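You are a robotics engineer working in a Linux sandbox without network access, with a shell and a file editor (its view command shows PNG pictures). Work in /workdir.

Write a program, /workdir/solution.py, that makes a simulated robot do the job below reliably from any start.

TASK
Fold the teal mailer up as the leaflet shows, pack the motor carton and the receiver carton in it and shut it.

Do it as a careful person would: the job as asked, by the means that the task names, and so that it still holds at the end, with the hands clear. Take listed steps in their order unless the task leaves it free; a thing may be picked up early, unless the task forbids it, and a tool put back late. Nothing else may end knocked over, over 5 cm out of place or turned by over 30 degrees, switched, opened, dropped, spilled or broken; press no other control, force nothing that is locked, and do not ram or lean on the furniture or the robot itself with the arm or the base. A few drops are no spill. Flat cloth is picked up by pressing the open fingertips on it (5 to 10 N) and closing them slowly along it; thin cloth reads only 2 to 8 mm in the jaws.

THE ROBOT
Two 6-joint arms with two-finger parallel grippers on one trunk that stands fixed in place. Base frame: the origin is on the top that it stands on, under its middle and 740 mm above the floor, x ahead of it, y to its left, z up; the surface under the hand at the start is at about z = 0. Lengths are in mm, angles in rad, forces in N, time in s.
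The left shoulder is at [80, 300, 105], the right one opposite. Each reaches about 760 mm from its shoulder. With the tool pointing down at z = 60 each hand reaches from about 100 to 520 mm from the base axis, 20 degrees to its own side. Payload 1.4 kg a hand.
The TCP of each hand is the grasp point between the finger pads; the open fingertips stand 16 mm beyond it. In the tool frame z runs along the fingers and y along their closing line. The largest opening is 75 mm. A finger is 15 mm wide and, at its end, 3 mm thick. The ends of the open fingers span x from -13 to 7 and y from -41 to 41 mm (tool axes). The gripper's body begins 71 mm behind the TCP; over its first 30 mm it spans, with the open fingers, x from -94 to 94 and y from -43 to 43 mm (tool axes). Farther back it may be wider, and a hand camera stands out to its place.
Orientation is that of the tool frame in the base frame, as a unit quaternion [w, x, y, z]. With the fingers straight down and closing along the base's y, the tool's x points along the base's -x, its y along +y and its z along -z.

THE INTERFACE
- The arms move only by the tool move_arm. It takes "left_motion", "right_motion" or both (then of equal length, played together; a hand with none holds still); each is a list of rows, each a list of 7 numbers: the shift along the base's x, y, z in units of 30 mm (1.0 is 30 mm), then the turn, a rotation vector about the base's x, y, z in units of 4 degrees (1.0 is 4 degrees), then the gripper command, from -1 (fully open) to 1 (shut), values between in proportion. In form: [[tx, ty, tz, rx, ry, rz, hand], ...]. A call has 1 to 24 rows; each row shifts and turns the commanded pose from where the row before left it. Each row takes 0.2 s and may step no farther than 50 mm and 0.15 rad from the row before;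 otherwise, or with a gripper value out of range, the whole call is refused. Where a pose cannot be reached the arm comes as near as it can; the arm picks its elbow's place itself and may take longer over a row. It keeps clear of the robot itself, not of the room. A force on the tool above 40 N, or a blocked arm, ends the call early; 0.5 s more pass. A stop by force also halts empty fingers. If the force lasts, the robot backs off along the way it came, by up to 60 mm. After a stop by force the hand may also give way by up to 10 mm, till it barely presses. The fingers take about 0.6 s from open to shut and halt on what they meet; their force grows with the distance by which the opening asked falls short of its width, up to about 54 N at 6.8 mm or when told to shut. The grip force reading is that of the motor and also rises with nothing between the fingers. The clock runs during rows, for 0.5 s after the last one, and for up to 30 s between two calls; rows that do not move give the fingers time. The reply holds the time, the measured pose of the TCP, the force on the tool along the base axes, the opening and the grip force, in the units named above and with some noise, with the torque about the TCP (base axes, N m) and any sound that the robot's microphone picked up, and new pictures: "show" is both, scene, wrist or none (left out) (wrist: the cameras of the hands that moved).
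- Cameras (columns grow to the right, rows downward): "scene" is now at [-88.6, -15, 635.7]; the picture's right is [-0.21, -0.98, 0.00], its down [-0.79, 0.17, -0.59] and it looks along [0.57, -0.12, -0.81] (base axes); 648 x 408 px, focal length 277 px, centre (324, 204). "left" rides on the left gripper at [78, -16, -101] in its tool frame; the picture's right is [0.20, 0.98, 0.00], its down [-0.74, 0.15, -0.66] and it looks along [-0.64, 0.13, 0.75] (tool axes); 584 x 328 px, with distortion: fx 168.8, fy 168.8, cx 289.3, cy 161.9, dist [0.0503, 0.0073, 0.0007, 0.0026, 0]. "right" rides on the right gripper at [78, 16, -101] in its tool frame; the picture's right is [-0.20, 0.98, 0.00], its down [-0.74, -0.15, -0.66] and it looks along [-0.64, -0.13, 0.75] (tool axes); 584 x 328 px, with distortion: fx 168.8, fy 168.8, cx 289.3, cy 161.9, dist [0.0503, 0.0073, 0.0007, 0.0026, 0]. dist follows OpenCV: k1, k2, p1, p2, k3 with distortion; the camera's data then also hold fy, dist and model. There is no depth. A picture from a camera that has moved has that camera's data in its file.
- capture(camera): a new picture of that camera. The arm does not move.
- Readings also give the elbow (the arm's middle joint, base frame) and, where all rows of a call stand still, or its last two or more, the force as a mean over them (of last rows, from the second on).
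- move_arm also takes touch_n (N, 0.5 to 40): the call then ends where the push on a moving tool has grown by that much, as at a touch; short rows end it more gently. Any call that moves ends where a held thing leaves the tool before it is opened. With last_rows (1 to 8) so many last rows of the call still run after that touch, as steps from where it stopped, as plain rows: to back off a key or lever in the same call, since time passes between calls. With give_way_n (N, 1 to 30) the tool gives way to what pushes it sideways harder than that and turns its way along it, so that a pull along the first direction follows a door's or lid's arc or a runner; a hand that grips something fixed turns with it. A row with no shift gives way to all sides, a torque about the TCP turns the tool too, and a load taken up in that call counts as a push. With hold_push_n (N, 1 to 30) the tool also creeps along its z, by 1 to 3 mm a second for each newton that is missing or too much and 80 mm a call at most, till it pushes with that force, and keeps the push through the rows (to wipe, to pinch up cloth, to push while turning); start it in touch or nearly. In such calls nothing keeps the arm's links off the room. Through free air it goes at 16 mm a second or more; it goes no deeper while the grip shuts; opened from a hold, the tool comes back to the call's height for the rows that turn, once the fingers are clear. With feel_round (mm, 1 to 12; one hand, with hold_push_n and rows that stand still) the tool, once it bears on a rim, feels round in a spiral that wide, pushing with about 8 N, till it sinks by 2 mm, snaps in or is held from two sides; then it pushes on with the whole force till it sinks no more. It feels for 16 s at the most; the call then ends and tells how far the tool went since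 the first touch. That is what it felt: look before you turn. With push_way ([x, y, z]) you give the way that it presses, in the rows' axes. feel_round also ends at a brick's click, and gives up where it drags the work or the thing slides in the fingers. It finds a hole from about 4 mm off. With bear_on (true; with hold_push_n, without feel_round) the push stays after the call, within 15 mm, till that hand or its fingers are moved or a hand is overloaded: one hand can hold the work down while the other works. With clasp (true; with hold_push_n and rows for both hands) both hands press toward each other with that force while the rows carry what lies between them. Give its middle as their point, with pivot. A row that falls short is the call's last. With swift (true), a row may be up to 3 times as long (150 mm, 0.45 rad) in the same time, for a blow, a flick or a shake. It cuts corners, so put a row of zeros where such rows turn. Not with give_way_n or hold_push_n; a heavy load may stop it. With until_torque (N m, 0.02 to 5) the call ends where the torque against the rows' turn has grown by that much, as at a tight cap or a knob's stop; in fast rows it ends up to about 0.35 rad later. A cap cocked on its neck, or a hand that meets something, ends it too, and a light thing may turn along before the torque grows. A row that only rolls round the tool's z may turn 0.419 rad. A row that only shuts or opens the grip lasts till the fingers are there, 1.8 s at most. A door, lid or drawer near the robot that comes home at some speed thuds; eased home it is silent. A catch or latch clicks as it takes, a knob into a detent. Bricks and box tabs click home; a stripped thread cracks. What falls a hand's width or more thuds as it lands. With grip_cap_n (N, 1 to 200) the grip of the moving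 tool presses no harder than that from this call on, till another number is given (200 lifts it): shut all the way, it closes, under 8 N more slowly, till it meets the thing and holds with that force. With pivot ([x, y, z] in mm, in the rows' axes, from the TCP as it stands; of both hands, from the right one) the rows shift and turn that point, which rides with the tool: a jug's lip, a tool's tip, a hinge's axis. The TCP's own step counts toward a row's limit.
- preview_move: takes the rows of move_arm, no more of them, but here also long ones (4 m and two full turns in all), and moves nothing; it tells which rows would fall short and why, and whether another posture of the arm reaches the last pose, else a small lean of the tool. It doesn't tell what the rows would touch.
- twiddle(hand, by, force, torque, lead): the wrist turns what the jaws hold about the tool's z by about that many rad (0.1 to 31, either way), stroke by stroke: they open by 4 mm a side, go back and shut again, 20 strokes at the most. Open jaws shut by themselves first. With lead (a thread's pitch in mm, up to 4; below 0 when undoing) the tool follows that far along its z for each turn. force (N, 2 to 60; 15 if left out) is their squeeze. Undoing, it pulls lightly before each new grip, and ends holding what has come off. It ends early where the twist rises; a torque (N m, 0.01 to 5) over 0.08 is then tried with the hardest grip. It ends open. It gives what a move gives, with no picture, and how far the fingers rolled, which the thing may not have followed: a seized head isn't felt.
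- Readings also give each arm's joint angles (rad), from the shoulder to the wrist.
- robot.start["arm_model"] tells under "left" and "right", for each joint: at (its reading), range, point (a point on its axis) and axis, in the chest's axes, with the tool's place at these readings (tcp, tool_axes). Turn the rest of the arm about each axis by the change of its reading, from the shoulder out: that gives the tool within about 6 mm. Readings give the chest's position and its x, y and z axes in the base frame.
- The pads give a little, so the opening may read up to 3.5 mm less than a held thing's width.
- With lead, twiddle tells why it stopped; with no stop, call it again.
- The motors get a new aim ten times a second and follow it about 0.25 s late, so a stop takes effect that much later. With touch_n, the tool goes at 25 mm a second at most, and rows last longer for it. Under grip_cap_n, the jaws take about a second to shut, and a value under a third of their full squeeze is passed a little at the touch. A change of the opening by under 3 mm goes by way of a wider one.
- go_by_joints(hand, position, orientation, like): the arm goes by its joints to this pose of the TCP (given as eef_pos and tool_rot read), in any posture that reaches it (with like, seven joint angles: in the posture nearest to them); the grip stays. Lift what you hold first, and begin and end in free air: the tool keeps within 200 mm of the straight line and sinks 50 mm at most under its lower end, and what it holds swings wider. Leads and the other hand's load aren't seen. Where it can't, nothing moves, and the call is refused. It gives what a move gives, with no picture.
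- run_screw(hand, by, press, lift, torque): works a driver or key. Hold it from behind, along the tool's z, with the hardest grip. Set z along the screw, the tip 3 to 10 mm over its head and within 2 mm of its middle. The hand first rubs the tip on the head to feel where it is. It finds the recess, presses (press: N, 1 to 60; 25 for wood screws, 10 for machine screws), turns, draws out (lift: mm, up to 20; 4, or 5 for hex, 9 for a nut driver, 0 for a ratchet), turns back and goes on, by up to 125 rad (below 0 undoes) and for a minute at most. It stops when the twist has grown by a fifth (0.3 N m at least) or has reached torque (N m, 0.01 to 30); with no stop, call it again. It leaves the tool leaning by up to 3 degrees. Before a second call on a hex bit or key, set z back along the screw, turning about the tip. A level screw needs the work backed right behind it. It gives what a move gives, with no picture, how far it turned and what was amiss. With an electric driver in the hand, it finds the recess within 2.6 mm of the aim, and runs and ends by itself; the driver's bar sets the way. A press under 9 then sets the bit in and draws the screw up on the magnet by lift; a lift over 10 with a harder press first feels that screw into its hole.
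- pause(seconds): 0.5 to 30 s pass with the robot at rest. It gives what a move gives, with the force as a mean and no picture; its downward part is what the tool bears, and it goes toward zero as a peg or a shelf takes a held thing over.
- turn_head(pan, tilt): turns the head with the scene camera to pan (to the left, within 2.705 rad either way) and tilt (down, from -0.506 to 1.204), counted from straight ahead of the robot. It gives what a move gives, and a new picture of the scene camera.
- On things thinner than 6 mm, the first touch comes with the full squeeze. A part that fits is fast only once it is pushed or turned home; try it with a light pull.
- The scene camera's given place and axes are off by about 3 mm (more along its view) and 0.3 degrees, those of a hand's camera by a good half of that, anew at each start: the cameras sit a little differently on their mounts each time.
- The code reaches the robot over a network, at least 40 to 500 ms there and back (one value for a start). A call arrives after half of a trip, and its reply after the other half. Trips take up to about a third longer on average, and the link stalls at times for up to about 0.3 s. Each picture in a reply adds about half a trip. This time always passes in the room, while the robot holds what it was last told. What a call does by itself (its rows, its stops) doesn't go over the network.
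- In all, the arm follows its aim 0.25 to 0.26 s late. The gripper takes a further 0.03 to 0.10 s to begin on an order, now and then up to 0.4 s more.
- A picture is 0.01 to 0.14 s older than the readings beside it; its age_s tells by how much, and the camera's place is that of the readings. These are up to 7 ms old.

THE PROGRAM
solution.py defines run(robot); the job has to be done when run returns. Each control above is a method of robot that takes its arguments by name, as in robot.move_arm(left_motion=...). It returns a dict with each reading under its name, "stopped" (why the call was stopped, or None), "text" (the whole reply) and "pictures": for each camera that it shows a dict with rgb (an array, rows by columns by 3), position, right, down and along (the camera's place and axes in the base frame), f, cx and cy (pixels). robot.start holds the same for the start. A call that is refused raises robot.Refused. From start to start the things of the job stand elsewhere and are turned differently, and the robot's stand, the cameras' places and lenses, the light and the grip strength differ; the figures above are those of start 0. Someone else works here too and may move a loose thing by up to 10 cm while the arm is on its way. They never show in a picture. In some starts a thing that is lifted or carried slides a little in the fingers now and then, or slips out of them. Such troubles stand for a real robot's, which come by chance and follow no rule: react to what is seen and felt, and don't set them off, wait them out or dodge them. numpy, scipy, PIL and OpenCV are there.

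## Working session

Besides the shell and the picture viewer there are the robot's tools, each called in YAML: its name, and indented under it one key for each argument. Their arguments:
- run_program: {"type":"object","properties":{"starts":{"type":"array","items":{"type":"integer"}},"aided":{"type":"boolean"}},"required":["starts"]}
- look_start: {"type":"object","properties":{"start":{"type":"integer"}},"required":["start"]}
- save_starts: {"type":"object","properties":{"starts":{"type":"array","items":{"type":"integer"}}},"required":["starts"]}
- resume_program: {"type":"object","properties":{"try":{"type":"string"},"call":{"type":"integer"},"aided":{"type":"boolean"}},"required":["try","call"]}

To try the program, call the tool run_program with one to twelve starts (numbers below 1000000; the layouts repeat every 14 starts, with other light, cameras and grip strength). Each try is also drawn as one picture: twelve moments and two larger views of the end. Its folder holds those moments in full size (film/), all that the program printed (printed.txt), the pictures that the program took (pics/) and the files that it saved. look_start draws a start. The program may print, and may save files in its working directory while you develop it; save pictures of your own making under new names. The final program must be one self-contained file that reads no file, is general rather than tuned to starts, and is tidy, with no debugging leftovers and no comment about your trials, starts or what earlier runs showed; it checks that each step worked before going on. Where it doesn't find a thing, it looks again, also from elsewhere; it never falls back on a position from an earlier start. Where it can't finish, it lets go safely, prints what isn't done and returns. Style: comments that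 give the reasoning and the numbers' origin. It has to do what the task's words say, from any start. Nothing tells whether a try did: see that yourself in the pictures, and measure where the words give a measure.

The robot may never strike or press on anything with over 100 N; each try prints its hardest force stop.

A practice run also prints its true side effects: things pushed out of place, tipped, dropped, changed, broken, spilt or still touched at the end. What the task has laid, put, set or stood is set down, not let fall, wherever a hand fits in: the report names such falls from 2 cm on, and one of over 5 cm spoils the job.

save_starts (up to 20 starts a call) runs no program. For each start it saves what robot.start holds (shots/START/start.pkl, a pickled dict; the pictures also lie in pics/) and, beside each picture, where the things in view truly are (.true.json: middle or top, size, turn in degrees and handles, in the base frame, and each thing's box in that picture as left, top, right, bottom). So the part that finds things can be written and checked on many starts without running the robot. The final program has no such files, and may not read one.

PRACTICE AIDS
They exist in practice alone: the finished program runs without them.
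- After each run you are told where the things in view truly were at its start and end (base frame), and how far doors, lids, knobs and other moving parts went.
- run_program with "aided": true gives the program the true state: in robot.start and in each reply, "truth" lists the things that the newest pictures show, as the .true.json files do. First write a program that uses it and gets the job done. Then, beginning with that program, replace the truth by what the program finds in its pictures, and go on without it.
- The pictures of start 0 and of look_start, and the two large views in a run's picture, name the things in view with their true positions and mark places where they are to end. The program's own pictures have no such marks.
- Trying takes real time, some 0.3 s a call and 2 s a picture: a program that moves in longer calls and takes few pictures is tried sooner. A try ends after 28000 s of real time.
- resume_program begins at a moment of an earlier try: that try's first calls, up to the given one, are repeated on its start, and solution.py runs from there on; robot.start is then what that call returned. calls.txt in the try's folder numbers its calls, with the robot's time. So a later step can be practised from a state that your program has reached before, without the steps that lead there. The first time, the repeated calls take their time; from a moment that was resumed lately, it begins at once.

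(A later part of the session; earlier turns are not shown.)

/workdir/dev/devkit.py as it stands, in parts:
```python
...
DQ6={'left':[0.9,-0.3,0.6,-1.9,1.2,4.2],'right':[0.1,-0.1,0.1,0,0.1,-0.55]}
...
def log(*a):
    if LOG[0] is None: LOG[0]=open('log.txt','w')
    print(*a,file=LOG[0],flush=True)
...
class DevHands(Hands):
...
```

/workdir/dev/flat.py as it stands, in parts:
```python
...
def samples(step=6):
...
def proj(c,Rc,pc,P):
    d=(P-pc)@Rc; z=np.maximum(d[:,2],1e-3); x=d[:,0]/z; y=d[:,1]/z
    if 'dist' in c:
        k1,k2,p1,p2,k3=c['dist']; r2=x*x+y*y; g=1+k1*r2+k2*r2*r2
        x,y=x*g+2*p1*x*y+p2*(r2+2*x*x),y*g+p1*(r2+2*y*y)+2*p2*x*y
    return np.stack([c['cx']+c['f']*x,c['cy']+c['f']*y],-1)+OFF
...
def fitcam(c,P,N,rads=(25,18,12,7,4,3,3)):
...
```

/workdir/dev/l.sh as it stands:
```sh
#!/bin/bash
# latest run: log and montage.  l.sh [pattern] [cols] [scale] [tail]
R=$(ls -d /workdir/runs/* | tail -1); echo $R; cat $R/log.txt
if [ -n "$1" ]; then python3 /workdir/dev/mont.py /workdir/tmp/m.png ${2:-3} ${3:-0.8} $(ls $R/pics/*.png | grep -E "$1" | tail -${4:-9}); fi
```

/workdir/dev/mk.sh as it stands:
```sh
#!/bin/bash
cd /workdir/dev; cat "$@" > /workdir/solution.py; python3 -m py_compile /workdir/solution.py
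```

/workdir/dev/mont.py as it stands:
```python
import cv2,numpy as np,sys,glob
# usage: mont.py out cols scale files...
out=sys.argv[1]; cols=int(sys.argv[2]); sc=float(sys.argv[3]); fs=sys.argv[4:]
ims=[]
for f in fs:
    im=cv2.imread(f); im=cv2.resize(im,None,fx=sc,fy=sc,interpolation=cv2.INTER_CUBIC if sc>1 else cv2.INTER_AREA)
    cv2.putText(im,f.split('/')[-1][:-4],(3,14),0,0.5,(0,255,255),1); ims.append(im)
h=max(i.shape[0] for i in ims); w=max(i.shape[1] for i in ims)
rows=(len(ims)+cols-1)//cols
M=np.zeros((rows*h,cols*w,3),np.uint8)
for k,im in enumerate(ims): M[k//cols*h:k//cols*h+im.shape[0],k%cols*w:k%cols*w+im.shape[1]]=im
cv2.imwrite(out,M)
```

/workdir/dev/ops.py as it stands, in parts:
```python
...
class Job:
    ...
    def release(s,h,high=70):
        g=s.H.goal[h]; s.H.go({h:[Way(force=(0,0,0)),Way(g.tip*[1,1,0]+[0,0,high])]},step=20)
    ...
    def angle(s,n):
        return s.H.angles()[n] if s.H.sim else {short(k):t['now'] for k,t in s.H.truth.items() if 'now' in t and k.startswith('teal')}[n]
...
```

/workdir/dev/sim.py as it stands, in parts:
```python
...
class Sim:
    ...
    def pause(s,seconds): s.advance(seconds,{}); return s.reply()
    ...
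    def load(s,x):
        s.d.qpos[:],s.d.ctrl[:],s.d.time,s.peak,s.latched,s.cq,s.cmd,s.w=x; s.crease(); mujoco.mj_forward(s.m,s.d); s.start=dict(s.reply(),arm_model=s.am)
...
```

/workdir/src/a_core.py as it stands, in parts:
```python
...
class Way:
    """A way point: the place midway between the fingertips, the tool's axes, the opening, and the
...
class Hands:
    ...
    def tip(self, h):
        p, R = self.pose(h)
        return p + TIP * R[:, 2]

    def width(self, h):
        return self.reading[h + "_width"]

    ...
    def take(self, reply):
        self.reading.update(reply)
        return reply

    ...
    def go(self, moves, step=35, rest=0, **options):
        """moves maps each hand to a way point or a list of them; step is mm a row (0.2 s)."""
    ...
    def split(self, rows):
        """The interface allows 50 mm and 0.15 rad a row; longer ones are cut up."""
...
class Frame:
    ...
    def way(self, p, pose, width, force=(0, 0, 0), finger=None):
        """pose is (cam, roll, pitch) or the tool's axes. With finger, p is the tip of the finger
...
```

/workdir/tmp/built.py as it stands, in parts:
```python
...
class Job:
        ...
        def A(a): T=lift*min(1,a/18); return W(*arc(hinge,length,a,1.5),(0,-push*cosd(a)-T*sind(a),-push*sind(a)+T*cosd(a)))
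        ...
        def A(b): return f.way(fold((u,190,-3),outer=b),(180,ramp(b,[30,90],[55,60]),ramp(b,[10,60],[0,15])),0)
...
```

View /workdir/tmp/m.png

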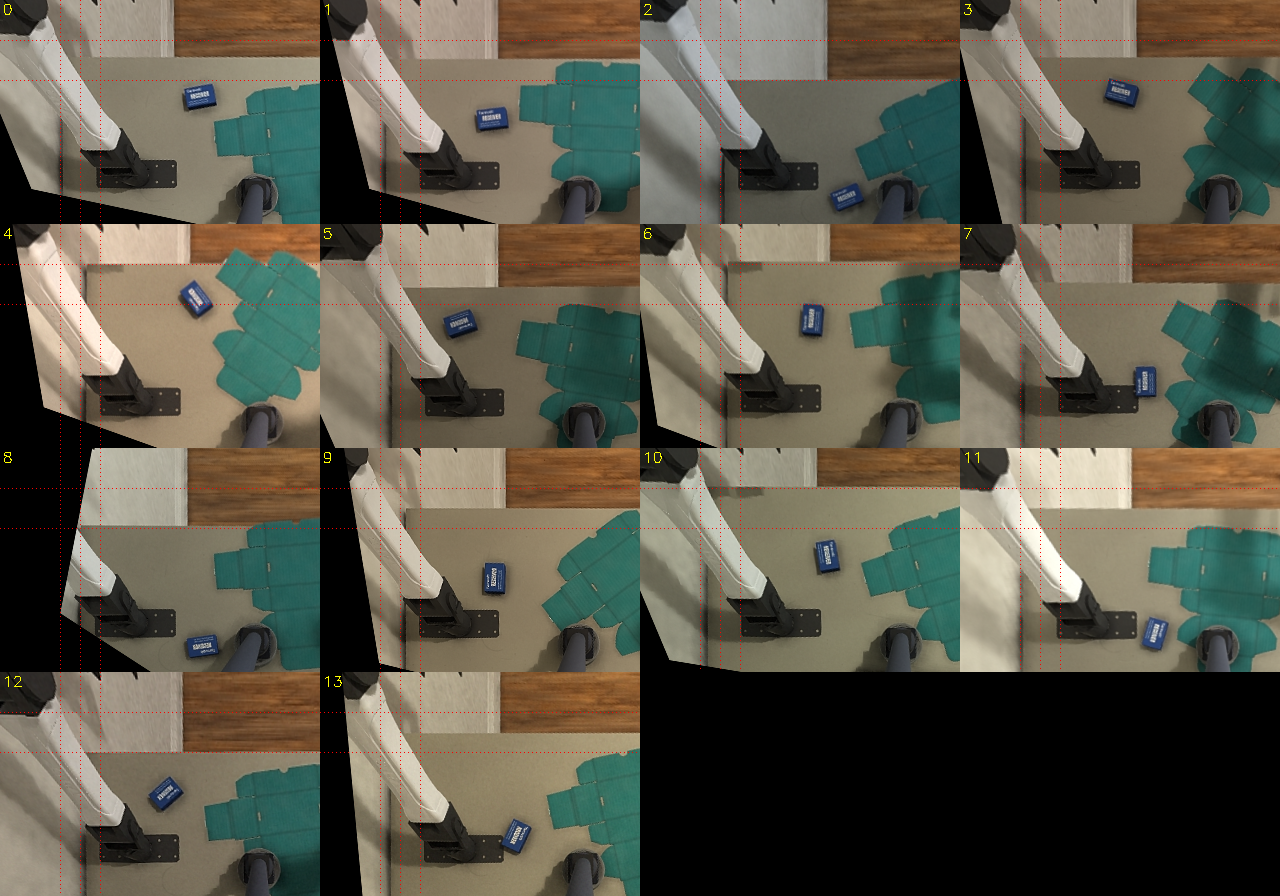

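```bash
cd /workdir/runs/037_start6; python3 - <<'E'
import pickle,numpy as np,cv2
am,hist=pickle.load(open('hist.pkl','rb'))
print(sorted(hist[-1]['r'].keys()))
for e in hist:
    if e['n'] in(103,129): print(e['r']['text'][:1200])
d=pickle.load(open('look108.pkl','rb')); a=d['r']['pictures']['right']['rgb'][...,::-1]
ims=[cv2.resize(a,(648,408))]
for n in(109,130,128):
    b=pickle.load(open(f'look{n}.pkl','rb'))['r']['pictures']['scene']['rgb'][...,::-1]; ims.append(cv2.resize(b[70:210,220:442],(648,408),interpolation=cv2.INTER_CUBIC))
cv2.imwrite('/workdir/tmp/m.png',np.vstack([np.hstack(ims[:2]),np.hstack(ims[2:])]))
for k,t in d['truth'].items():
    if 'right inner' in k or 'inside' in k or k=='teal mailer' or 'right wall top' in k: print(t)
E
```

```text
['chest axes', 'chest position', 'head pan, tilt', "left joints allow a turn about the tool's z of", 'left_contact_force', 'left_eef_pos', 'left_elbow', 'left_grip_force', 'left_joint angles', 'left_mean force', 'left_moment', 'left_tool_rot', 'left_width', "right joints allow a turn about the tool's z of", 'right_contact_force', 'right_eef_pos', 'right_elbow', 'right_grip_force', 'right_joint angles', 'right_mean force', 'right_moment', 'right_tool_rot', 'right_width', 'stopped', 'stopped in row 9 (right hand)', 't', 'taken', 'text', 'truth']
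t: 258.3
left_eef_pos: [214.5, 222.9, 129.2]
left_tool_rot: [0.031, 0.263, 0.944, -0.199]
left_contact_force: [0.1, 0.0, 0.3]
left_mean force: [-0.03, 0.01, -0.37]
left_moment: [0.04, -0.03, -0.02]
left_width: 0.0
left_grip_force: 34.2
left_joint angles: [0.166, -0.272, 0.0, 2.068, 1.325, 1.166, -0.375]
left_elbow: [8.9, 307.9, 358.8]
right_eef_pos: [243.9, -65.2, 45.0]
right_tool_rot: [0.138, -0.074, 0.987, 0.018]
right_contact_force: [-1.2, -3.2, 8.4]
right_mean force: [-1.77, -3.37, 7.95]
right_moment: [0.08, 0.01, 0.02]
right_width: 8.5
right_grip_force: 49.8
right_joint angles: [0.908, 0.07, 0.0, 2.059, 0.796, 1.751, 0.74]
right_elbow: [84.1, -270.0, 368.1]
right joints allow a turn about the tool's z of: [1.222, -2.967]
chest position: [-0.1, 0.1, 104.8]
chest axes: [[1.0, 0.0, 0.0001], [0.0, 1.0, 0.0], [-0.0001, 0.0, 1.0]]
head pan, tilt: [0.002, 1.199]
t: 310.3
left_eef_pos: [248.6, 7.3, 43.5]
left_tool_rot: [0.123, 0.148, 0.981, -0.034]
left_contact_force: [-1.3, -1.8, 6.6]
left_mean force: [0.36, -0.69, 7.29]
left_moment: [-0.06, -0.07, 0.01]
left_width: 8.5
left_grip_force: 49.4
left_joint angles: [0.984, 0.26, 0.0, 1.841, 0.822, 1.707, 0.67]
left_elbow: [109.1, 227.0, 360.0]
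right_eef_pos: [217.4, -260.9, 125.8]
right_tool_rot: [0.048, -0.231, 0.954, 0.184]
right_contact_force: [-1.9, 1.4, -1.5]
right_mean force: [-1.5, 0.92, -1.43]
right_moment: [-0.07, 0.0, -0.05]
right_width: 0.0
right_grip_force: 36.1
right_joint angles: [-0.023, -0.295, 0.0, 2.089, 1.349, 1.189, -0.499]
right_elbow: [3.0, -299.1, 358.1]
left joints allow a turn about the tool's z of: [2.793, -1.396]
chest position: [-0.1, 0.1, 104.8]
chest axes: [[1.0, 0.0, 0.0001], [0.0, 1.0, 0.0], [-0.0001, 0.0, 1.0]]
head pan, tilt: [0.002, 1.199]
{'name': 'teal mailer', 'centre': [249.0, 17.0, 2.0], 'size': [166.0, 98.0, 3.0], 'yaw': -81.0, 'tilt': 0, 'foot_top_z': [0.0, 3.0], 'n': 108}
{'name': 'teal mailer inside', 'top': [252.0, 17.0, 3.0], 'size': [122.0, 71.0], 'yaw': -81.0, 'n': 108}
{'name': 'teal mailer right inner wall', 'centre': [260.0, -59.0, 35.0], 'handles': [[260.0, -58.0, 13.0]], 'moves': 'turns', 'axis': [-0.99, -0.15, 0.0], 'pivot': [260.0, -59.0, 65.0], 'now': 106.5, 'shut_open': [90.0, 0.0], 'n': 108}
{'name': 'teal mailer right wall top', 'centre': [261.0, -62.0, 64.0], 'moves': 'turns', 'axis': [-0.99, -0.15, 0.0], 'pivot': [261.0, -66.0, 63.0], 'now': 72.5, 'shut_open': [90.0, 0.0], 'n': 108}
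```

View /workdir/tmp/m.png

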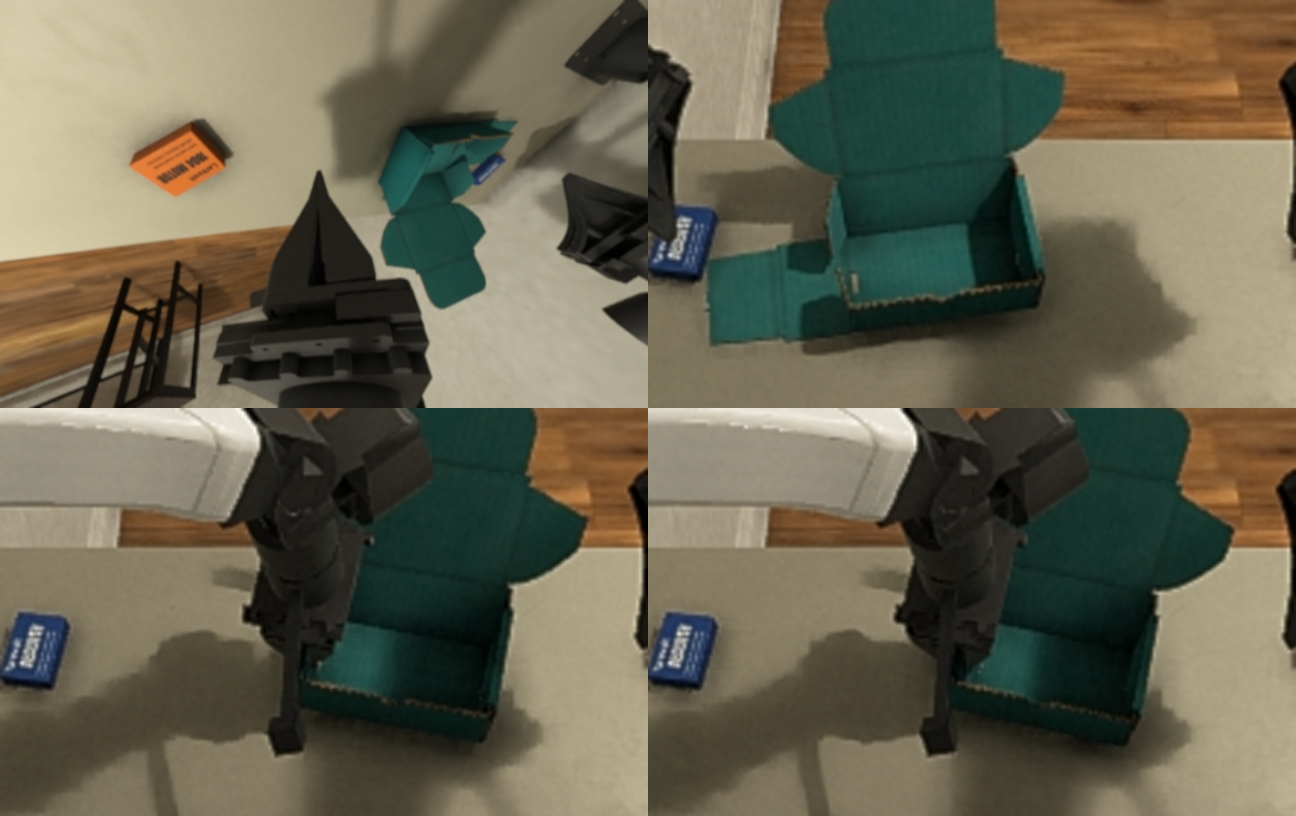

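```bash
cd /workdir/dev; cat > m1.py <<'E'
def run(robot):
    H=DevHands(robot,DQ6,('036_start6',102)); J=Job(H); h='right'; f=J.f(h)
    def say(t): log(t,[J.angle(n) for n in('Rout','Rtop','Rin','back','front')],H.width(h))
    try:
        g=H.goal[h]; H.go({h:Way(width=18)},rest=2); say('w18')
        H.go({h:Way(width=14)},rest=2); say('w14')
        H.go({h:Way(width=0)},rest=8,grip_cap_n=5); say('cap5')
        H.go({h:Way(width=0)},rest=3,grip_cap_n=12); say('cap12')
        H.go({h:Way(width=16)},rest=3,grip_cap_n=200); say('open16')
        H.go({h:Way(width=0)},rest=6); say('full')
        H.go({h:Way(width=22)},rest=3); say('open22')
        if J.angle('Rtop')+J.angle('Rin')<172: return
        f=J.f(h); H.go({h:f.way((-15,80,90),(180,0,15),22)},step=15)
        H.go({h:f.way((0,77,80),(180,0,15),0)},rest=3); H.go({h:f.way((0,77,66),(180,0,15),0)},step=5,rest=1)
        for N in(4,10,20):
            H.go({h:f.way((0,77,65),(180,0,15),0,(0,0,-N))},rest=2); say(f'press{N}')
        J.release(h,90); say('released')
    except GiveUp as e: log('GIVEUP',e)
E
./mk.sh ../src/a_core.py devkit.py ops.py m1.py
```

```text
(no output)
```

resume_program:
  try: "036_start6"
  call: 102
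  aided: true

```text
start 6: the program ran to its end; ended at 273 s after 8 calls; force stops 0; side effects: spares box right side is still touched; spares box right inner is still touched; picture: runs/038_start6/film.png
truly, at the start (base frame, mm): teal mailer middle [261.0, -83.0, 2.0], turned 99.0 degrees; motor carton middle [277.0, -357.0, 10.0], turned -53.0 degrees; teal mailer inside top [257.0, -84.0, 3.0], turned 99.0 degrees; receiver carton middle [250.0, 218.0, 9.0], turned -4.0 degrees; teal mailer left inner wall middle [288.0, -262.0, 2.0], turned to -0.0 degrees (shut 90.0, open 0.0); teal mailer left front ear middle [353.0, -171.0, 2.0], turned to -0.0 degrees (shut 90.0, open 0.0); teal mailer left wall top middle [283.0, -229.0, 2.0], turned to -0.0 degrees (shut 90.0, open 0.0); teal mailer left outer wall middle [278.0, -196.0, 2.0], turned to -0.0 degrees (shut 90.0, open 0.0); teal mailer left back ear middle [199.0, -195.0, 2.0], turned to 0.0 degrees (shut 90.0, open 0.0); teal mailer front wall middle [339.0, -71.0, 2.0], turned to 0.0 degrees (shut 90.0, open 0.0); teal mailer right inner wall middle [233.0, 96.0, 2.0], turned to -0.0 degrees (shut 90.0, open 0.0); teal mailer right front ear middle [322.0, 29.0, 2.0], turned to -0.0 degrees (shut 90.0, open 0.0); teal mailer right wall top middle [238.0, 63.0, 2.0], turned to -0.0 degrees (shut 90.0, open 0.0); teal mailer left lid wing middle [120.0, -200.0, 2.0], turned to 0.0 degrees (shut 90.0, open 0.0); teal mailer back wall middle [182.0, -95.0, 2.0], turned to -0.0 degrees (shut 90.0, open 0.0); teal mailer right outer wall middle [243.0, 30.0, 2.0], turned to -0.0 degrees (shut 90.0, open 0.0)
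truly, at the end (base frame, mm): teal mailer middle [249.0, 13.0, 2.0], turned -81.0 degrees; motor carton middle [277.0, -357.0, 10.0], turned -53.0 degrees; teal mailer inside top [253.0, 13.0, 3.0], turned -81.0 degrees; receiver carton middle [275.0, 258.0, 9.0], turned -10.0 degrees; teal mailer right front ear middle [230.0, -71.0, 33.0], turned to 89.1 degrees (shut 90.0, open 0.0); teal mailer right inner wall middle [260.0, -55.0, 37.0], turned to 93.3 degrees (shut 90.0, open 0.0); teal mailer right outer wall middle [262.0, -70.0, 32.0], turned to 88.6 degrees (shut 90.0, open 0.0); teal mailer right wall top middle [262.0, -68.0, 64.0], turned to 67.7 degrees (shut 90.0, open 0.0); teal mailer right back ear middle [304.0, -60.0, 37.0], turned to 88.7 degrees (shut 90.0, open 0.0); teal mailer front wall middle [197.0, 5.0, 31.0], turned to 82.3 degrees (shut 90.0, open 0.0); teal mailer back wall middle [311.0, 22.0, 29.0], turned to 63.7 degrees (shut 90.0, open 0.0); teal mailer right lid wing middle [359.0, -66.0, 99.0], turned to 0.5 degrees (shut 90.0, open 0.0); teal mailer left inner wall middle [223.0, 192.0, 2.0], turned to 0.0 degrees (shut 90.0, open 0.0); teal mailer left wall top middle [227.0, 159.0, 2.0], turned to 0.0 degrees (shut 90.0, open 0.0); teal mailer lid middle [345.0, 27.0, 99.0], turned to 0.2 degrees (shut 90.0, open 0.0); teal mailer left lid wing middle [331.0, 120.0, 99.0], turned to 0.2 degrees (shut 90.0, open 0.0)
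truly, parts that move: teal mailer left inner wall turns from 90 (shut) to 0 (open) degrees: -0 at the start, -0.1 to -0 on the way, 0 at the end; teal mailer left front ear turns from 90 (shut) to 0 (open) degrees: -0 at the start, -0 to -0 on the way, -0 at the end; teal mailer left wall top turns from 90 (shut) to 0 (open) degrees: -0 at the start, -0.1 to 0.1 on the way, 0 at the end; teal mailer left outer wall turns from 90 (shut) to 0 (open) degrees: -0 at the start, -0.3 to -0 on the way, -0 at the end; teal mailer left back ear turns from 90 (shut) to 0 (open) degrees: 0 at the start, 0 to 0 on the way, 0 at the end; teal mailer front wall turns from 90 (shut) to 0 (open) degrees: 0 at the start, 0 to 82.4 on the way, 82.3 at the end; teal mailer right inner wall turns from 90 (shut) to 0 (open) degrees: -0 at the start, -0 to 109 on the way, 93.3 at the end; teal mailer right front ear turns from 90 (shut) to 0 (open) degrees: -0 at the start, -0 to 89.4 on the way, 89.1 at the end
```

```bash
cd /workdir/dev; ./l.sh | cut -c1-200
```

```text
/workdir/runs/038_start6
#103 t257.7 r [-12.1  76.4  30.5] err [-0.1  0.2 -0.2] F [-0.  -0.   0.1] w 18.4
     [248.  14.   9.] tilt 0 back=64 front=82 Rbe=89 Rfe=89 Rin=88 Rout=89 Rtop=78 
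w18 [88.8, 77.9, 87.7, 64.3, 82.4] 18.4
  TEXT ['stopped in row 3 (right hand): the held thing left the tool; the commanded pose is now the measured one']
#105 t260.4 r [-11.9  80.8  30.9] err [0.3 0.6 0.2] F [-0.1 -0.1 -0.1] w 13.6
     [249.  18.   8.] tilt 0 Rin=108 Rtop=70 
w14 [89.7, 70.2, 107.5, 64.1, 82.4] 13.6
#106 t263.5 r [-13.7  81.1  30.9] err [0.  0.2 0.2] F [-0.1 -0.1 -0. ] w 9.5
     [249.  19.   9.] tilt 2  
cap5 [89.8, 70.4, 108.1, 64.1, 82.4] 9.5
#107 t265.3 r [-12.2  81.4  30.9] err [0.  0.2 0.2] F [-0.1 -0.1 -0. ] w 9.5
     [249.  19.   8.] tilt 2  
cap12 [89.8, 70.3, 108.3, 64.1, 82.4] 9.5
#108 t267.3 r [-12.2  81.4  30.9] err [0.  0.2 0.2] F [-0.1 -0.1 -0. ] w 16.3
     [249.  19.   8.] tilt 0  
open16 [89.8, 69.8, 109.0, 64.0, 82.4] 16.3
#109 t269.9 r [-12.9  82.1  31. ] err [-0.  -0.1  0.3] F [-0.1 -0.1 -0. ] w 8.5
     [248.  20.   9.] tilt 3  
full [89.9, 71.5, 108.6, 63.9, 82.4] 8.5
#110 t272.5 r [-12.6  75.1  31. ] err [0.2 0.1 0.3] F [-0.1 -0.1 -0.1] w 21.8
     [249.  13.   9.] tilt 0 Rin=93 Rtop=68 
open22 [88.6, 67.7, 93.3, 63.7, 82.3] 21.8
```

```bash
cd /workdir/dev; cat > m1.py <<'E'
def run(robot):
    H=DevHands(robot,DQ6,('036_start6',102)); J=Job(H); h='right'; f=J.f(h)
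    def say(t): log(t,[J.angle(n) for n in('Rout','Rtop','Rin','back','front')],H.width(h))
    try:
        H.go({h:f.way((-12,79,33),(180,0,15),0)},rest=8,grip_cap_n=5); say('cap5'); f=J.f(h)
        for N in(5,10,15,20):
            H.go({h:f.way((-12,80,28),(180,0,15),0,(0,0,-N))},rest=2); say(f'down{N}')
        H.go({h:Way(H.tip(h),force=(0,0,0))},rest=1); say('free')
        H.go({h:Way(width=22)},rest=3,grip_cap_n=200); say('open22')
        if J.angle('Rtop')+J.angle('Rin')<172: return
        f=J.f(h); H.go({h:f.way((-15,80,90),(180,0,15),22)},step=15)
        H.go({h:f.way((0,77,80),(180,0,15),0)},rest=3); H.go({h:f.way((0,77,66),(180,0,15),0)},step=5,rest=1)
        for N in(4,10,20):
            H.go({h:f.way((0,77,65),(180,0,15),0,(0,0,-N))},rest=2); say(f'press{N}')
        J.release(h,90); say('released')
    except GiveUp as e: log('GIVEUP',e)
E
./mk.sh ../src/a_core.py devkit.py ops.py m1.py
```

```text
(no output)
```

resume_program:
  try: "036_start6"
  call: 102
  aided: true

```text
start 6: the program ran to its end; ended at 272 s after 7 calls; force stops 0; side effects: spares box right side is still touched; spares box right inner is still touched; picture: runs/039_start6/film.png
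truly, at the start (base frame, mm): teal mailer middle [261.0, -83.0, 2.0], turned 99.0 degrees; motor carton middle [277.0, -357.0, 10.0], turned -53.0 degrees; teal mailer inside top [257.0, -84.0, 3.0], turned 99.0 degrees; receiver carton middle [250.0, 218.0, 9.0], turned -4.0 degrees; teal mailer left inner wall middle [288.0, -262.0, 2.0], turned to -0.0 degrees (shut 90.0, open 0.0); teal mailer left front ear middle [353.0, -171.0, 2.0], turned to -0.0 degrees (shut 90.0, open 0.0); teal mailer left wall top middle [283.0, -229.0, 2.0], turned to -0.0 degrees (shut 90.0, open 0.0); teal mailer left outer wall middle [278.0, -196.0, 2.0], turned to -0.0 degrees (shut 90.0, open 0.0); teal mailer left back ear middle [199.0, -195.0, 2.0], turned to 0.0 degrees (shut 90.0, open 0.0); teal mailer front wall middle [339.0, -71.0, 2.0], turned to 0.0 degrees (shut 90.0, open 0.0); teal mailer right inner wall middle [233.0, 96.0, 2.0], turned to -0.0 degrees (shut 90.0, open 0.0); teal mailer right front ear middle [322.0, 29.0, 2.0], turned to -0.0 degrees (shut 90.0, open 0.0); teal mailer right wall top middle [238.0, 63.0, 2.0], turned to -0.0 degrees (shut 90.0, open 0.0); teal mailer left lid wing middle [120.0, -200.0, 2.0], turned to 0.0 degrees (shut 90.0, open 0.0); teal mailer back wall middle [182.0, -95.0, 2.0], turned to -0.0 degrees (shut 90.0, open 0.0); teal mailer right outer wall middle [243.0, 30.0, 2.0], turned to -0.0 degrees (shut 90.0, open 0.0)
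truly, at the end (base frame, mm): teal mailer middle [240.0, -7.0, 2.0], turned -80.0 degrees; motor carton middle [277.0, -357.0, 10.0], turned -53.0 degrees; teal mailer inside top [244.0, -6.0, 3.0], turned -80.0 degrees; receiver carton middle [274.0, 252.0, 9.0], turned -6.0 degrees; teal mailer right front ear middle [223.0, -91.0, 33.0], turned to 89.2 degrees (shut 90.0, open 0.0); teal mailer right outer wall middle [255.0, -89.0, 32.0], turned to 89.0 degrees (shut 90.0, open 0.0); teal mailer right inner wall middle [253.0, -77.0, 36.0], turned to 99.3 degrees (shut 90.0, open 0.0); teal mailer right wall top middle [254.0, -86.0, 64.0], turned to 68.7 degrees (shut 90.0, open 0.0); teal mailer right back ear middle [297.0, -78.0, 37.0], turned to 88.9 degrees (shut 90.0, open 0.0); teal mailer front wall middle [188.0, -16.0, 31.0], turned to 82.3 degrees (shut 90.0, open 0.0); teal mailer back wall middle [302.0, 4.0, 29.0], turned to 62.8 degrees (shut 90.0, open 0.0); teal mailer left inner wall middle [210.0, 172.0, 2.0], turned to 0.2 degrees (shut 90.0, open 0.0); teal mailer right lid wing middle [353.0, -83.0, 98.0], turned to 0.5 degrees (shut 90.0, open 0.0); teal mailer left wall top middle [215.0, 139.0, 2.0], turned to 0.2 degrees (shut 90.0, open 0.0); teal mailer left front ear middle [194.0, 71.0, 33.0], turned to 79.1 degrees (shut 90.0, open 0.0); teal mailer lid middle [337.0, 10.0, 98.0], turned to 0.0 degrees (shut 90.0, open 0.0)
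truly, parts that move: teal mailer left inner wall turns from 90 (shut) to 0 (open) degrees: -0 at the start, -0 to 0.2 on the way, 0.2 at the end; teal mailer left front ear turns from 90 (shut) to 0 (open) degrees: -0 at the start, -0 to 79.1 on the way, 79.1 at the end; teal mailer left wall top turns from 90 (shut) to 0 (open) degrees: -0 at the start, -0 to 0.2 on the way, 0.2 at the end; teal mailer left outer wall turns from 90 (shut) to 0 (open) degrees: -0 at the start, -0 to -0 on the way, -0 at the end; teal mailer left back ear turns from 90 (shut) to 0 (open) degrees: 0 at the start, 0 to 0 on the way, 0 at the end; teal mailer front wall turns from 90 (shut) to 0 (open) degrees: 0 at the start, 0 to 82.4 on the way, 82.3 at the end; teal mailer right inner wall turns from 90 (shut) to 0 (open) degrees: -0 at the start, -0 to 110.5 on the way, 99.3 at the end; teal mailer right front ear turns from 90 (shut) to 0 (open) degrees: -0 at the start, -0 to 90 on the way, 89.2 at the end
```

```bash
cd /workdir/dev; ./l.sh | cut -c1-200
```

```text
/workdir/runs/039_start6
#103 t258.9 r [-11.8  77.6  33.8] err [ 0.1 -0.4  0.8] F [ 0.   0.  -0.5] w 15.6
     [248.  13.   9.] tilt 1 back=64 front=82 Rbe=89 Rfe=89 Rin=90 Rout=89 Rtop=79 
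cap5 [89.0, 79.2, 90.1, 64.3, 82.4] 15.6
#104 t260.7 r [-11.4  79.   30.2] err [ 0.6 -1.   2.2] F [ 0.2 -0.  -6.2] w 15.6
     [248.  13.   9.] tilt 0 Rin=92 Rtop=77 
down5 [89.9, 77.0, 92.3, 64.3, 82.4] 15.6
#105 t262.5 r [-11.7  79.4  28.8] err [ 0.3 -0.6  0.8] F [  0.    0.  -10.3] w 16.0
     [248.  13.   9.] tilt 0  
down10 [89.9, 77.0, 92.3, 64.3, 82.4] 16.0
#106 t264.9 r [-13.7  80.9  19.3] err [-3.   2.8 -8.7] F [-0.7  0.5 -9.4] w 13.3
     [247.  11.   9.] tilt 0 Rin=105 Rtop=70 
down15 [90.4, 70.1, 104.6, 64.2, 82.4] 13.3
#107 t267.3 r [-15.5  83.5   5.2] err [-14.4  14.9 -22.8] F [-1.2  0.6 -6.3] w 9.2
     [239.   0.   9.] tilt 0 Rin=109 
down20 [90.4, 70.8, 109.3, 64.2, 82.3] 9.2
#108 t269.5 r [-15.2  81.2   7.3] err [ 1.1 -1.1  2.1] F [ 0.3 -0.  -1.5] w 8.8
     [240.  -1.   9.] tilt 3  
free [89.9, 69.6, 110.5, 64.2, 82.3] 8.8
#109 t272.0 r [-15.8  74.5   7.4] err [ 0.9 -1.6  2.2] F [ 0.3  0.1 -1.5] w 21.8
     [240.  -7.  10.] tilt 0 Lfe=79 Rin=99 
open22 [89.0, 68.7, 99.3, 62.8, 82.3] 21.8
```

```bash
cd /workdir; cat dev/rect.py | head -30; for r in runs/0{02,03,04,05,06,07,08,09,10,11,12,13,14,15}*; do echo $r $(ls $r/pics 2>/dev/null | grep png | tr '\n' ' '); done | cut -c1-400; ls tmp
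```

```text
import numpy as np,cv2,pickle,json
def project(c,P):
    d=P-np.array(c['position']); z=d@np.array(c['along']); x=d@np.array(c['right'])/z; y=d@np.array(c['down'])/z
    if 'dist' in c:
        k1,k2,p1,p2,k3=c['dist']; r2=x*x+y*y; g=1+k1*r2+k2*r2*r2
        x,y=x*g+2*p1*x*y+p2*(r2+2*x*x),y*g+p1*(r2+2*y*y)+2*p2*x*y
    return np.stack([c['cx']+c['f']*x,c['cy']+c['f']*y],-1),z
S=3.0
U,V=np.meshgrid(np.arange(-230,230,1/S),np.arange(130,-280,-1/S))
def rect(c,rgb,cx,cy,yaw,z=3):
    a=np.radians(yaw); eu=np.array([np.cos(a),np.sin(a),0]); ev=np.array([np.sin(a),-np.cos(a),0])
    P=np.array([cx,cy,z])-U[...,None]*eu+V[...,None]*ev
    px,_=project(c,P); px=px.astype(np.float32)-0.5
    return cv2.remap(rgb,px[...,0],px[...,1],cv2.INTER_CUBIC)
def teal(im):
    f=im.astype(np.float32)+4; return (f[...,1]-f[...,0])/(f[...,1]+f[...,0])
if __name__=='__main__':
    ims=[]
    for i in [4,1,6,10,13,0,8,2,9,12,5,11,3,7]:
        d=pickle.load(open(f'/workdir/shots/{i}/start.pkl','rb')); c=d['pictures']['scene']
        t=[t for t in json.load(open(f'/workdir/shots/{i}/pics/000_scene.true.json'))['things'] if t['name']=='teal mailer'][0]
        im=rect(c,c['rgb'],*t['centre'][:2],t['yaw']); T=np.clip(teal(im),0,0.3)
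        ims.append((im,T))
    ref=ims[0][1]; Ms=[];out=[]
    for im,T in ims:
        M=np.eye(2,3,dtype=np.float32)
        m=(V>-110).astype(np.uint8)
        _,M=cv2.findTransformECC(ref,T,M,cv2.MOTION_AFFINE,(3,60,1e-5),m,9); Ms.append(M)
    A=np.mean([np.vstack([M,[0,0,1]]) for M in Ms],0)
    for (im,T),M in zip(ims,Ms):
runs/002_start1 000_left.png 000_right.png 000_scene.png
runs/003_start4 000_left.png 000_right.png 000_scene.png 001_scene.png 002_scene.png 003_scene.png 004_scene.png 005_scene.png 006_scene.png 007_scene.png 008_scene.png
runs/004_start4 000_left.png 000_right.png 000_scene.png 001_scene.png 003_right.png 003_scene.png 004_right.png 005_right.png 006_right.png 007_left.png 007_right.png 007_scene.png 008_left.png 008_right.png 008_scene.png 009_right.png 009_scene.png 010_left.png 011_right.png 011_scene.png 012_left.png
runs/005_start4 000_left.png 000_right.png 000_scene.png 001_scene.png 003_right.png 004_right.png 006_right.png 007_right.png 008_left.png 008_right.png 008_scene.png 009_left.png 009_right.png 009_scene.png 010_right.png 010_scene.png 011_left.png 012_right.png 012_scene.png 013_left.png
runs/006_start6 000_left.png 000_right.png 000_scene.png 001_scene.png 003_right.png 005_right.png 006_right.png 008_right.png 009_right.png 011_right.png 012_right.png 014_right.png 015_right.png 017_right.png 018_right.png 020_right.png 021_right.png 023_right.png 024_right.png 026_right.png 027_right.png 029_right.png 030_right.png 032_right.png 033_right.png 034_right.png 037_left.png 039_left
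runs/007_start6 000_left.png 000_right.png 000_scene.png 001_scene.png 012_right.png 012_scene.png 013_right.png 014_right.png 015_right.png 017_right.png 018_right.png 019_right.png 021_right.png
runs/008_start6 023_right.png 024_right.png 025_right.png 027_right.png 028_right.png 029_right.png 031_right.png 032_scene.png 033_left.png
runs/009_start6 013_right.png 013_scene.png 021_right.png 022_right.png 023_right.png 025_right.png 026_right.png 027_right.png 029_scene.png 030_left.png
runs/010_start6 014_right.png 014_scene.png 023_right.png 024_right.png 026_right.png 027_right.png 028_right.png 030_right.png 031_scene.png
runs/011_start6 014_right.png 014_scene.png 019_left.png 019_right.png 019_scene.png 020_right.png 020_scene.png
runs/012_start6 022_right.png 022_scene.png 027_scene.png 028_scene.png
runs/013_start6 039_right.png 040_right.png 042_right.png 043_right.png 044_scene.png 045_left.png
runs/014_start6 047_left.png 048_scene.png 049_scene.png 050_scene.png 051_right.png 051_scene.png 053_right.png 054_right.png 054_scene.png 055_right.png 055_scene.png 056_right.png 056_scene.png 057_right.png 057_scene.png 058_right.png 058_scene.png 059_right.png 059_scene.png
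runs/015_start6 040_right.png 042_right.png 043_right.png 044_right.png 046_right.png 047_scene.png 048_left.png
built.py
m.png
m0.png
m1.png
m2.png
med.npy
o.txt
s1.pkl
s2.pkl
s3.pkl
```

```bash
cd /workdir/dev; python3 - <<'E'
import json,glob,numpy as np,cv2
from flat import *
P,N,I=samples()
out=[]
for run in('004_start4','005_start4','006_start6'):
  st=run.split('start')[1]
  t=[t for t in json.load(open(f'/workdir/shots/{st}/pics/000_scene.true.json'))['things'] if t['name']=='teal mailer'][0]
  a=np.radians(t['yaw']-90); A=np.array([[np.cos(a),-np.sin(a),0],[np.sin(a),np.cos(a),0],[0,0,1]]); o=np.array([*t['centre'][:2],0])
  for fn in sorted(glob.glob(f'/workdir/runs/{run}/pics/*_[lr]*.png')):
    c=json.load(open(fn[:-4]+'.json')); c['rgb']=cv2.imread(fn)[...,::-1].copy(); c.setdefault('f',c.get('fx'))
    try: R,p,x,e,g,q,n=fitcam(c,P@A.T+o,N@A.T)
    except Exception as ex: continue
    if g.sum()<70 or np.median(np.abs(e))>0.35: continue
    for s in(1,-1):
      for v0 in(77,208):
        C=np.array([0,s*v0,3])@A.T+o; d=np.linalg.norm(C-p); px=proj(c,R,p,C[None])[0]
        if 20<px[0]<560 and 20<px[1]<310 and (C-p)@R[:,2]>0:
            U,V=np.meshgrid(np.arange(-30,30,.2),np.arange(v0+14,v0-14,-.2)); Q=np.stack([U,s*V,3+0*U],-1).reshape(-1,3)@A.T+o
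            m=proj(c,R,p,Q).reshape(*U.shape,2).astype(np.float32); im=cv2.remap(c['rgb'][...,::-1].copy(),m[...,0],m[...,1],cv2.INTER_CUBIC)
            if im.mean()>50: out.append((v0,d,fn[14:],im,s))
rows=[]
for v0 in(77,208):
  L=sorted([o for o in out if o[0]==v0],key=lambda o:o[1])[:12]; ims=[]
  for _,d,fn,im,s in L:
    for v in range(v0//5*5-10,v0+15,5): y=int((v0+14-v)*5); cv2.line(im,(0,y),(12,y),(0,0,255)); cv2.putText(im,str(v),(14,y+4),0,.35,(0,255,255))
    cv2.putText(im,f'{fn[:3]} {fn[16:22]} d{d:.0f} {s}',(120,12),0,.4,(255,255,255)); ims.append(im)
  ims+=[ims[0]*0]*(12-len(ims)); rows+=[np.hstack(ims[i:i+4]) for i in(0,4,8)]
cv2.imwrite('/workdir/tmp/m.png',np.vstack(rows))
E
```

```text
(no output)
```

View /workdir/tmp/m.png

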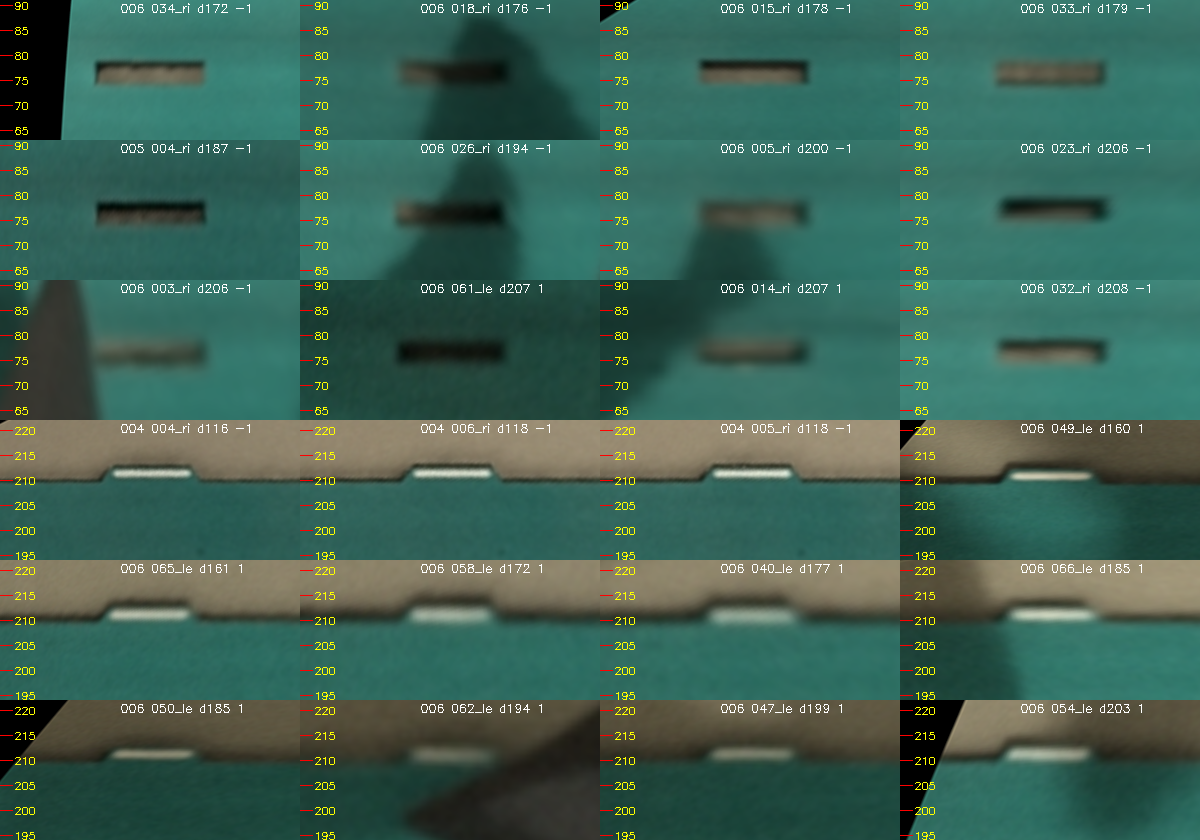

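```bash
cd /workdir/dev; cat > m1.py <<'E'
def run(robot):
    H=DevHands(robot,DQ6,('036_start6',102)); J=Job(H); h='right'; f=J.f(h); u=-15
    def say(t): log(t,[J.angle(n) for n in('Rout','Rtop','Rin','back','front')],H.width(h))
    try:
        H.go({h:f.way((u,80,20),(180,0,15),0,(0,0,-3))},step=5,rest=3); say('sq')
        H.go({h:[Way(width=30,force=(0,0,0)),Way(width=30),f.way((u-15,80,90),(180,0,15),30)]},step=20); say('up')
        if J.angle('Rtop')+J.angle('Rin')<172: return
        f=J.f(h); H.go({h:f.way((0,77,80),(180,0,15),0)},rest=3); H.go({h:f.way((0,77,66),(180,0,15),0)},step=5,rest=1)
        for N in(3,6,10,15,20,26):
            H.go({h:f.way((0,77,65),(180,0,15),0,(0,0,-N))},rest=2); say(f'press{N}')
        J.release(h,90); say('released'); H.take(robot.pause(seconds=5)); say('later')
    except GiveUp as e: log('GIVEUP',e)
E
./mk.sh ../src/a_core.py devkit.py ops.py m1.py
```

```text
(no output)
```

resume_program:
  try: "036_start6"
  call: 102
  aided: true

```text
start 6: the program ran to its end; ended at 261 s after 2 calls; force stops 0; side effects: spares box front is still touched; spares box right side is still touched; spares box right inner is still touched; picture: runs/040_start6/film.png
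truly, at the start (base frame, mm): teal mailer middle [261.0, -83.0, 2.0], turned 99.0 degrees; motor carton middle [277.0, -357.0, 10.0], turned -53.0 degrees; teal mailer inside top [257.0, -84.0, 3.0], turned 99.0 degrees; receiver carton middle [250.0, 218.0, 9.0], turned -4.0 degrees; teal mailer left inner wall middle [288.0, -262.0, 2.0], turned to -0.0 degrees (shut 90.0, open 0.0); teal mailer left front ear middle [353.0, -171.0, 2.0], turned to -0.0 degrees (shut 90.0, open 0.0); teal mailer left wall top middle [283.0, -229.0, 2.0], turned to -0.0 degrees (shut 90.0, open 0.0); teal mailer left outer wall middle [278.0, -196.0, 2.0], turned to -0.0 degrees (shut 90.0, open 0.0); teal mailer left back ear middle [199.0, -195.0, 2.0], turned to 0.0 degrees (shut 90.0, open 0.0); teal mailer front wall middle [339.0, -71.0, 2.0], turned to 0.0 degrees (shut 90.0, open 0.0); teal mailer right inner wall middle [233.0, 96.0, 2.0], turned to -0.0 degrees (shut 90.0, open 0.0); teal mailer right front ear middle [322.0, 29.0, 2.0], turned to -0.0 degrees (shut 90.0, open 0.0); teal mailer right wall top middle [238.0, 63.0, 2.0], turned to -0.0 degrees (shut 90.0, open 0.0); teal mailer left lid wing middle [120.0, -200.0, 2.0], turned to 0.0 degrees (shut 90.0, open 0.0); teal mailer back wall middle [182.0, -95.0, 2.0], turned to -0.0 degrees (shut 90.0, open 0.0); teal mailer right outer wall middle [243.0, 30.0, 2.0], turned to -0.0 degrees (shut 90.0, open 0.0)
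truly, at the end (base frame, mm): teal mailer middle [210.0, -7.0, 43.0], turned -79.0 degrees; motor carton middle [277.0, -357.0, 10.0], turned -53.0 degrees; teal mailer inside top [214.0, -7.0, 42.0], turned -79.0 degrees; receiver carton middle [275.0, 253.0, 9.0], turned -7.0 degrees; teal mailer right front ear middle [215.0, -83.0, 95.0], turned to 88.9 degrees (shut 90.0, open 0.0); teal mailer right inner wall middle [242.0, -63.0, 82.0], turned to 85.5 degrees (shut 90.0, open 0.0); teal mailer right outer wall middle [242.0, -84.0, 77.0], turned to 87.8 degrees (shut 90.0, open 0.0); teal mailer right wall top middle [258.0, -76.0, 103.0], turned to 65.3 degrees (shut 90.0, open 0.0); teal mailer right back ear middle [280.0, -75.0, 57.0], turned to 88.2 degrees (shut 90.0, open 0.0); teal mailer front wall middle [182.0, -7.0, 96.0], turned to 82.1 degrees (shut 90.0, open 0.0); teal mailer back wall middle [277.0, 4.0, 30.0], turned to 62.0 degrees (shut 90.0, open 0.0); teal mailer left inner wall middle [180.0, 170.0, 27.0], turned to 0.7 degrees (shut 90.0, open 0.0); teal mailer left wall top middle [185.0, 138.0, 29.0], turned to 0.9 degrees (shut 90.0, open 0.0); teal mailer right lid wing middle [360.0, -72.0, 78.0], turned to 0.5 degrees (shut 90.0, open 0.0); teal mailer left outer wall middle [190.0, 104.0, 31.0], turned to 2.4 degrees (shut 90.0, open 0.0); teal mailer lid middle [344.0, 20.0, 67.0], turned to 0.1 degrees (shut 90.0, open 0.0)
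truly, parts that move: teal mailer left inner wall turns from 90 (shut) to 0 (open) degrees: -0 at the start, -0 to 0.7 on the way, 0.7 at the end; teal mailer left front ear turns from 90 (shut) to 0 (open) degrees: -0 at the start, -0 to -0 on the way, -0 at the end; teal mailer left wall top turns from 90 (shut) to 0 (open) degrees: -0 at the start, -0 to 0.9 on the way, 0.9 at the end; teal mailer left outer wall turns from 90 (shut) to 0 (open) degrees: -0 at the start, -0 to 2.4 on the way, 2.4 at the end; teal mailer left back ear turns from 90 (shut) to 0 (open) degrees: 0 at the start, 0 to 0 on the way, 0 at the end; teal mailer front wall turns from 90 (shut) to 0 (open) degrees: 0 at the start, 0 to 82.4 on the way, 82.1 at the end; teal mailer right inner wall turns from 90 (shut) to 0 (open) degrees: -0 at the start, -0 to 113.7 on the way, 85.5 at the end; teal mailer right front ear turns from 90 (shut) to 0 (open) degrees: -0 at the start, -0 to 89.5 on the way, 88.9 at the end
```

```bash
cd /workdir/dev; ./l.sh | cut -c1-200
```

```text
/workdir/runs/040_start6
#103 t258.3 r [-13.8  80.5  30.1] err [ 2.6 -2.3 10.1] F [ 1.  -0.9 -9.5] w 8.5
     [249.  17.   9.] tilt 0 back=64 front=82 Rbe=90 Rfe=90 Rin=114 Rout=90 Rtop=66 
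sq [90.1, 66.3, 113.7, 64.3, 82.4] 8.5
#104 t261.1 r [ 5.2 68.6 86.6] err [-3.4  3.  -3.4] F [-0.1 -0.1  1.5] w 29.9
     [210.  -7.  11.] tilt 34 back=62 Lout=2 Rin=86 Rout=88 
up [87.8, 65.3, 85.5, 62.0, 82.1] 29.9
```

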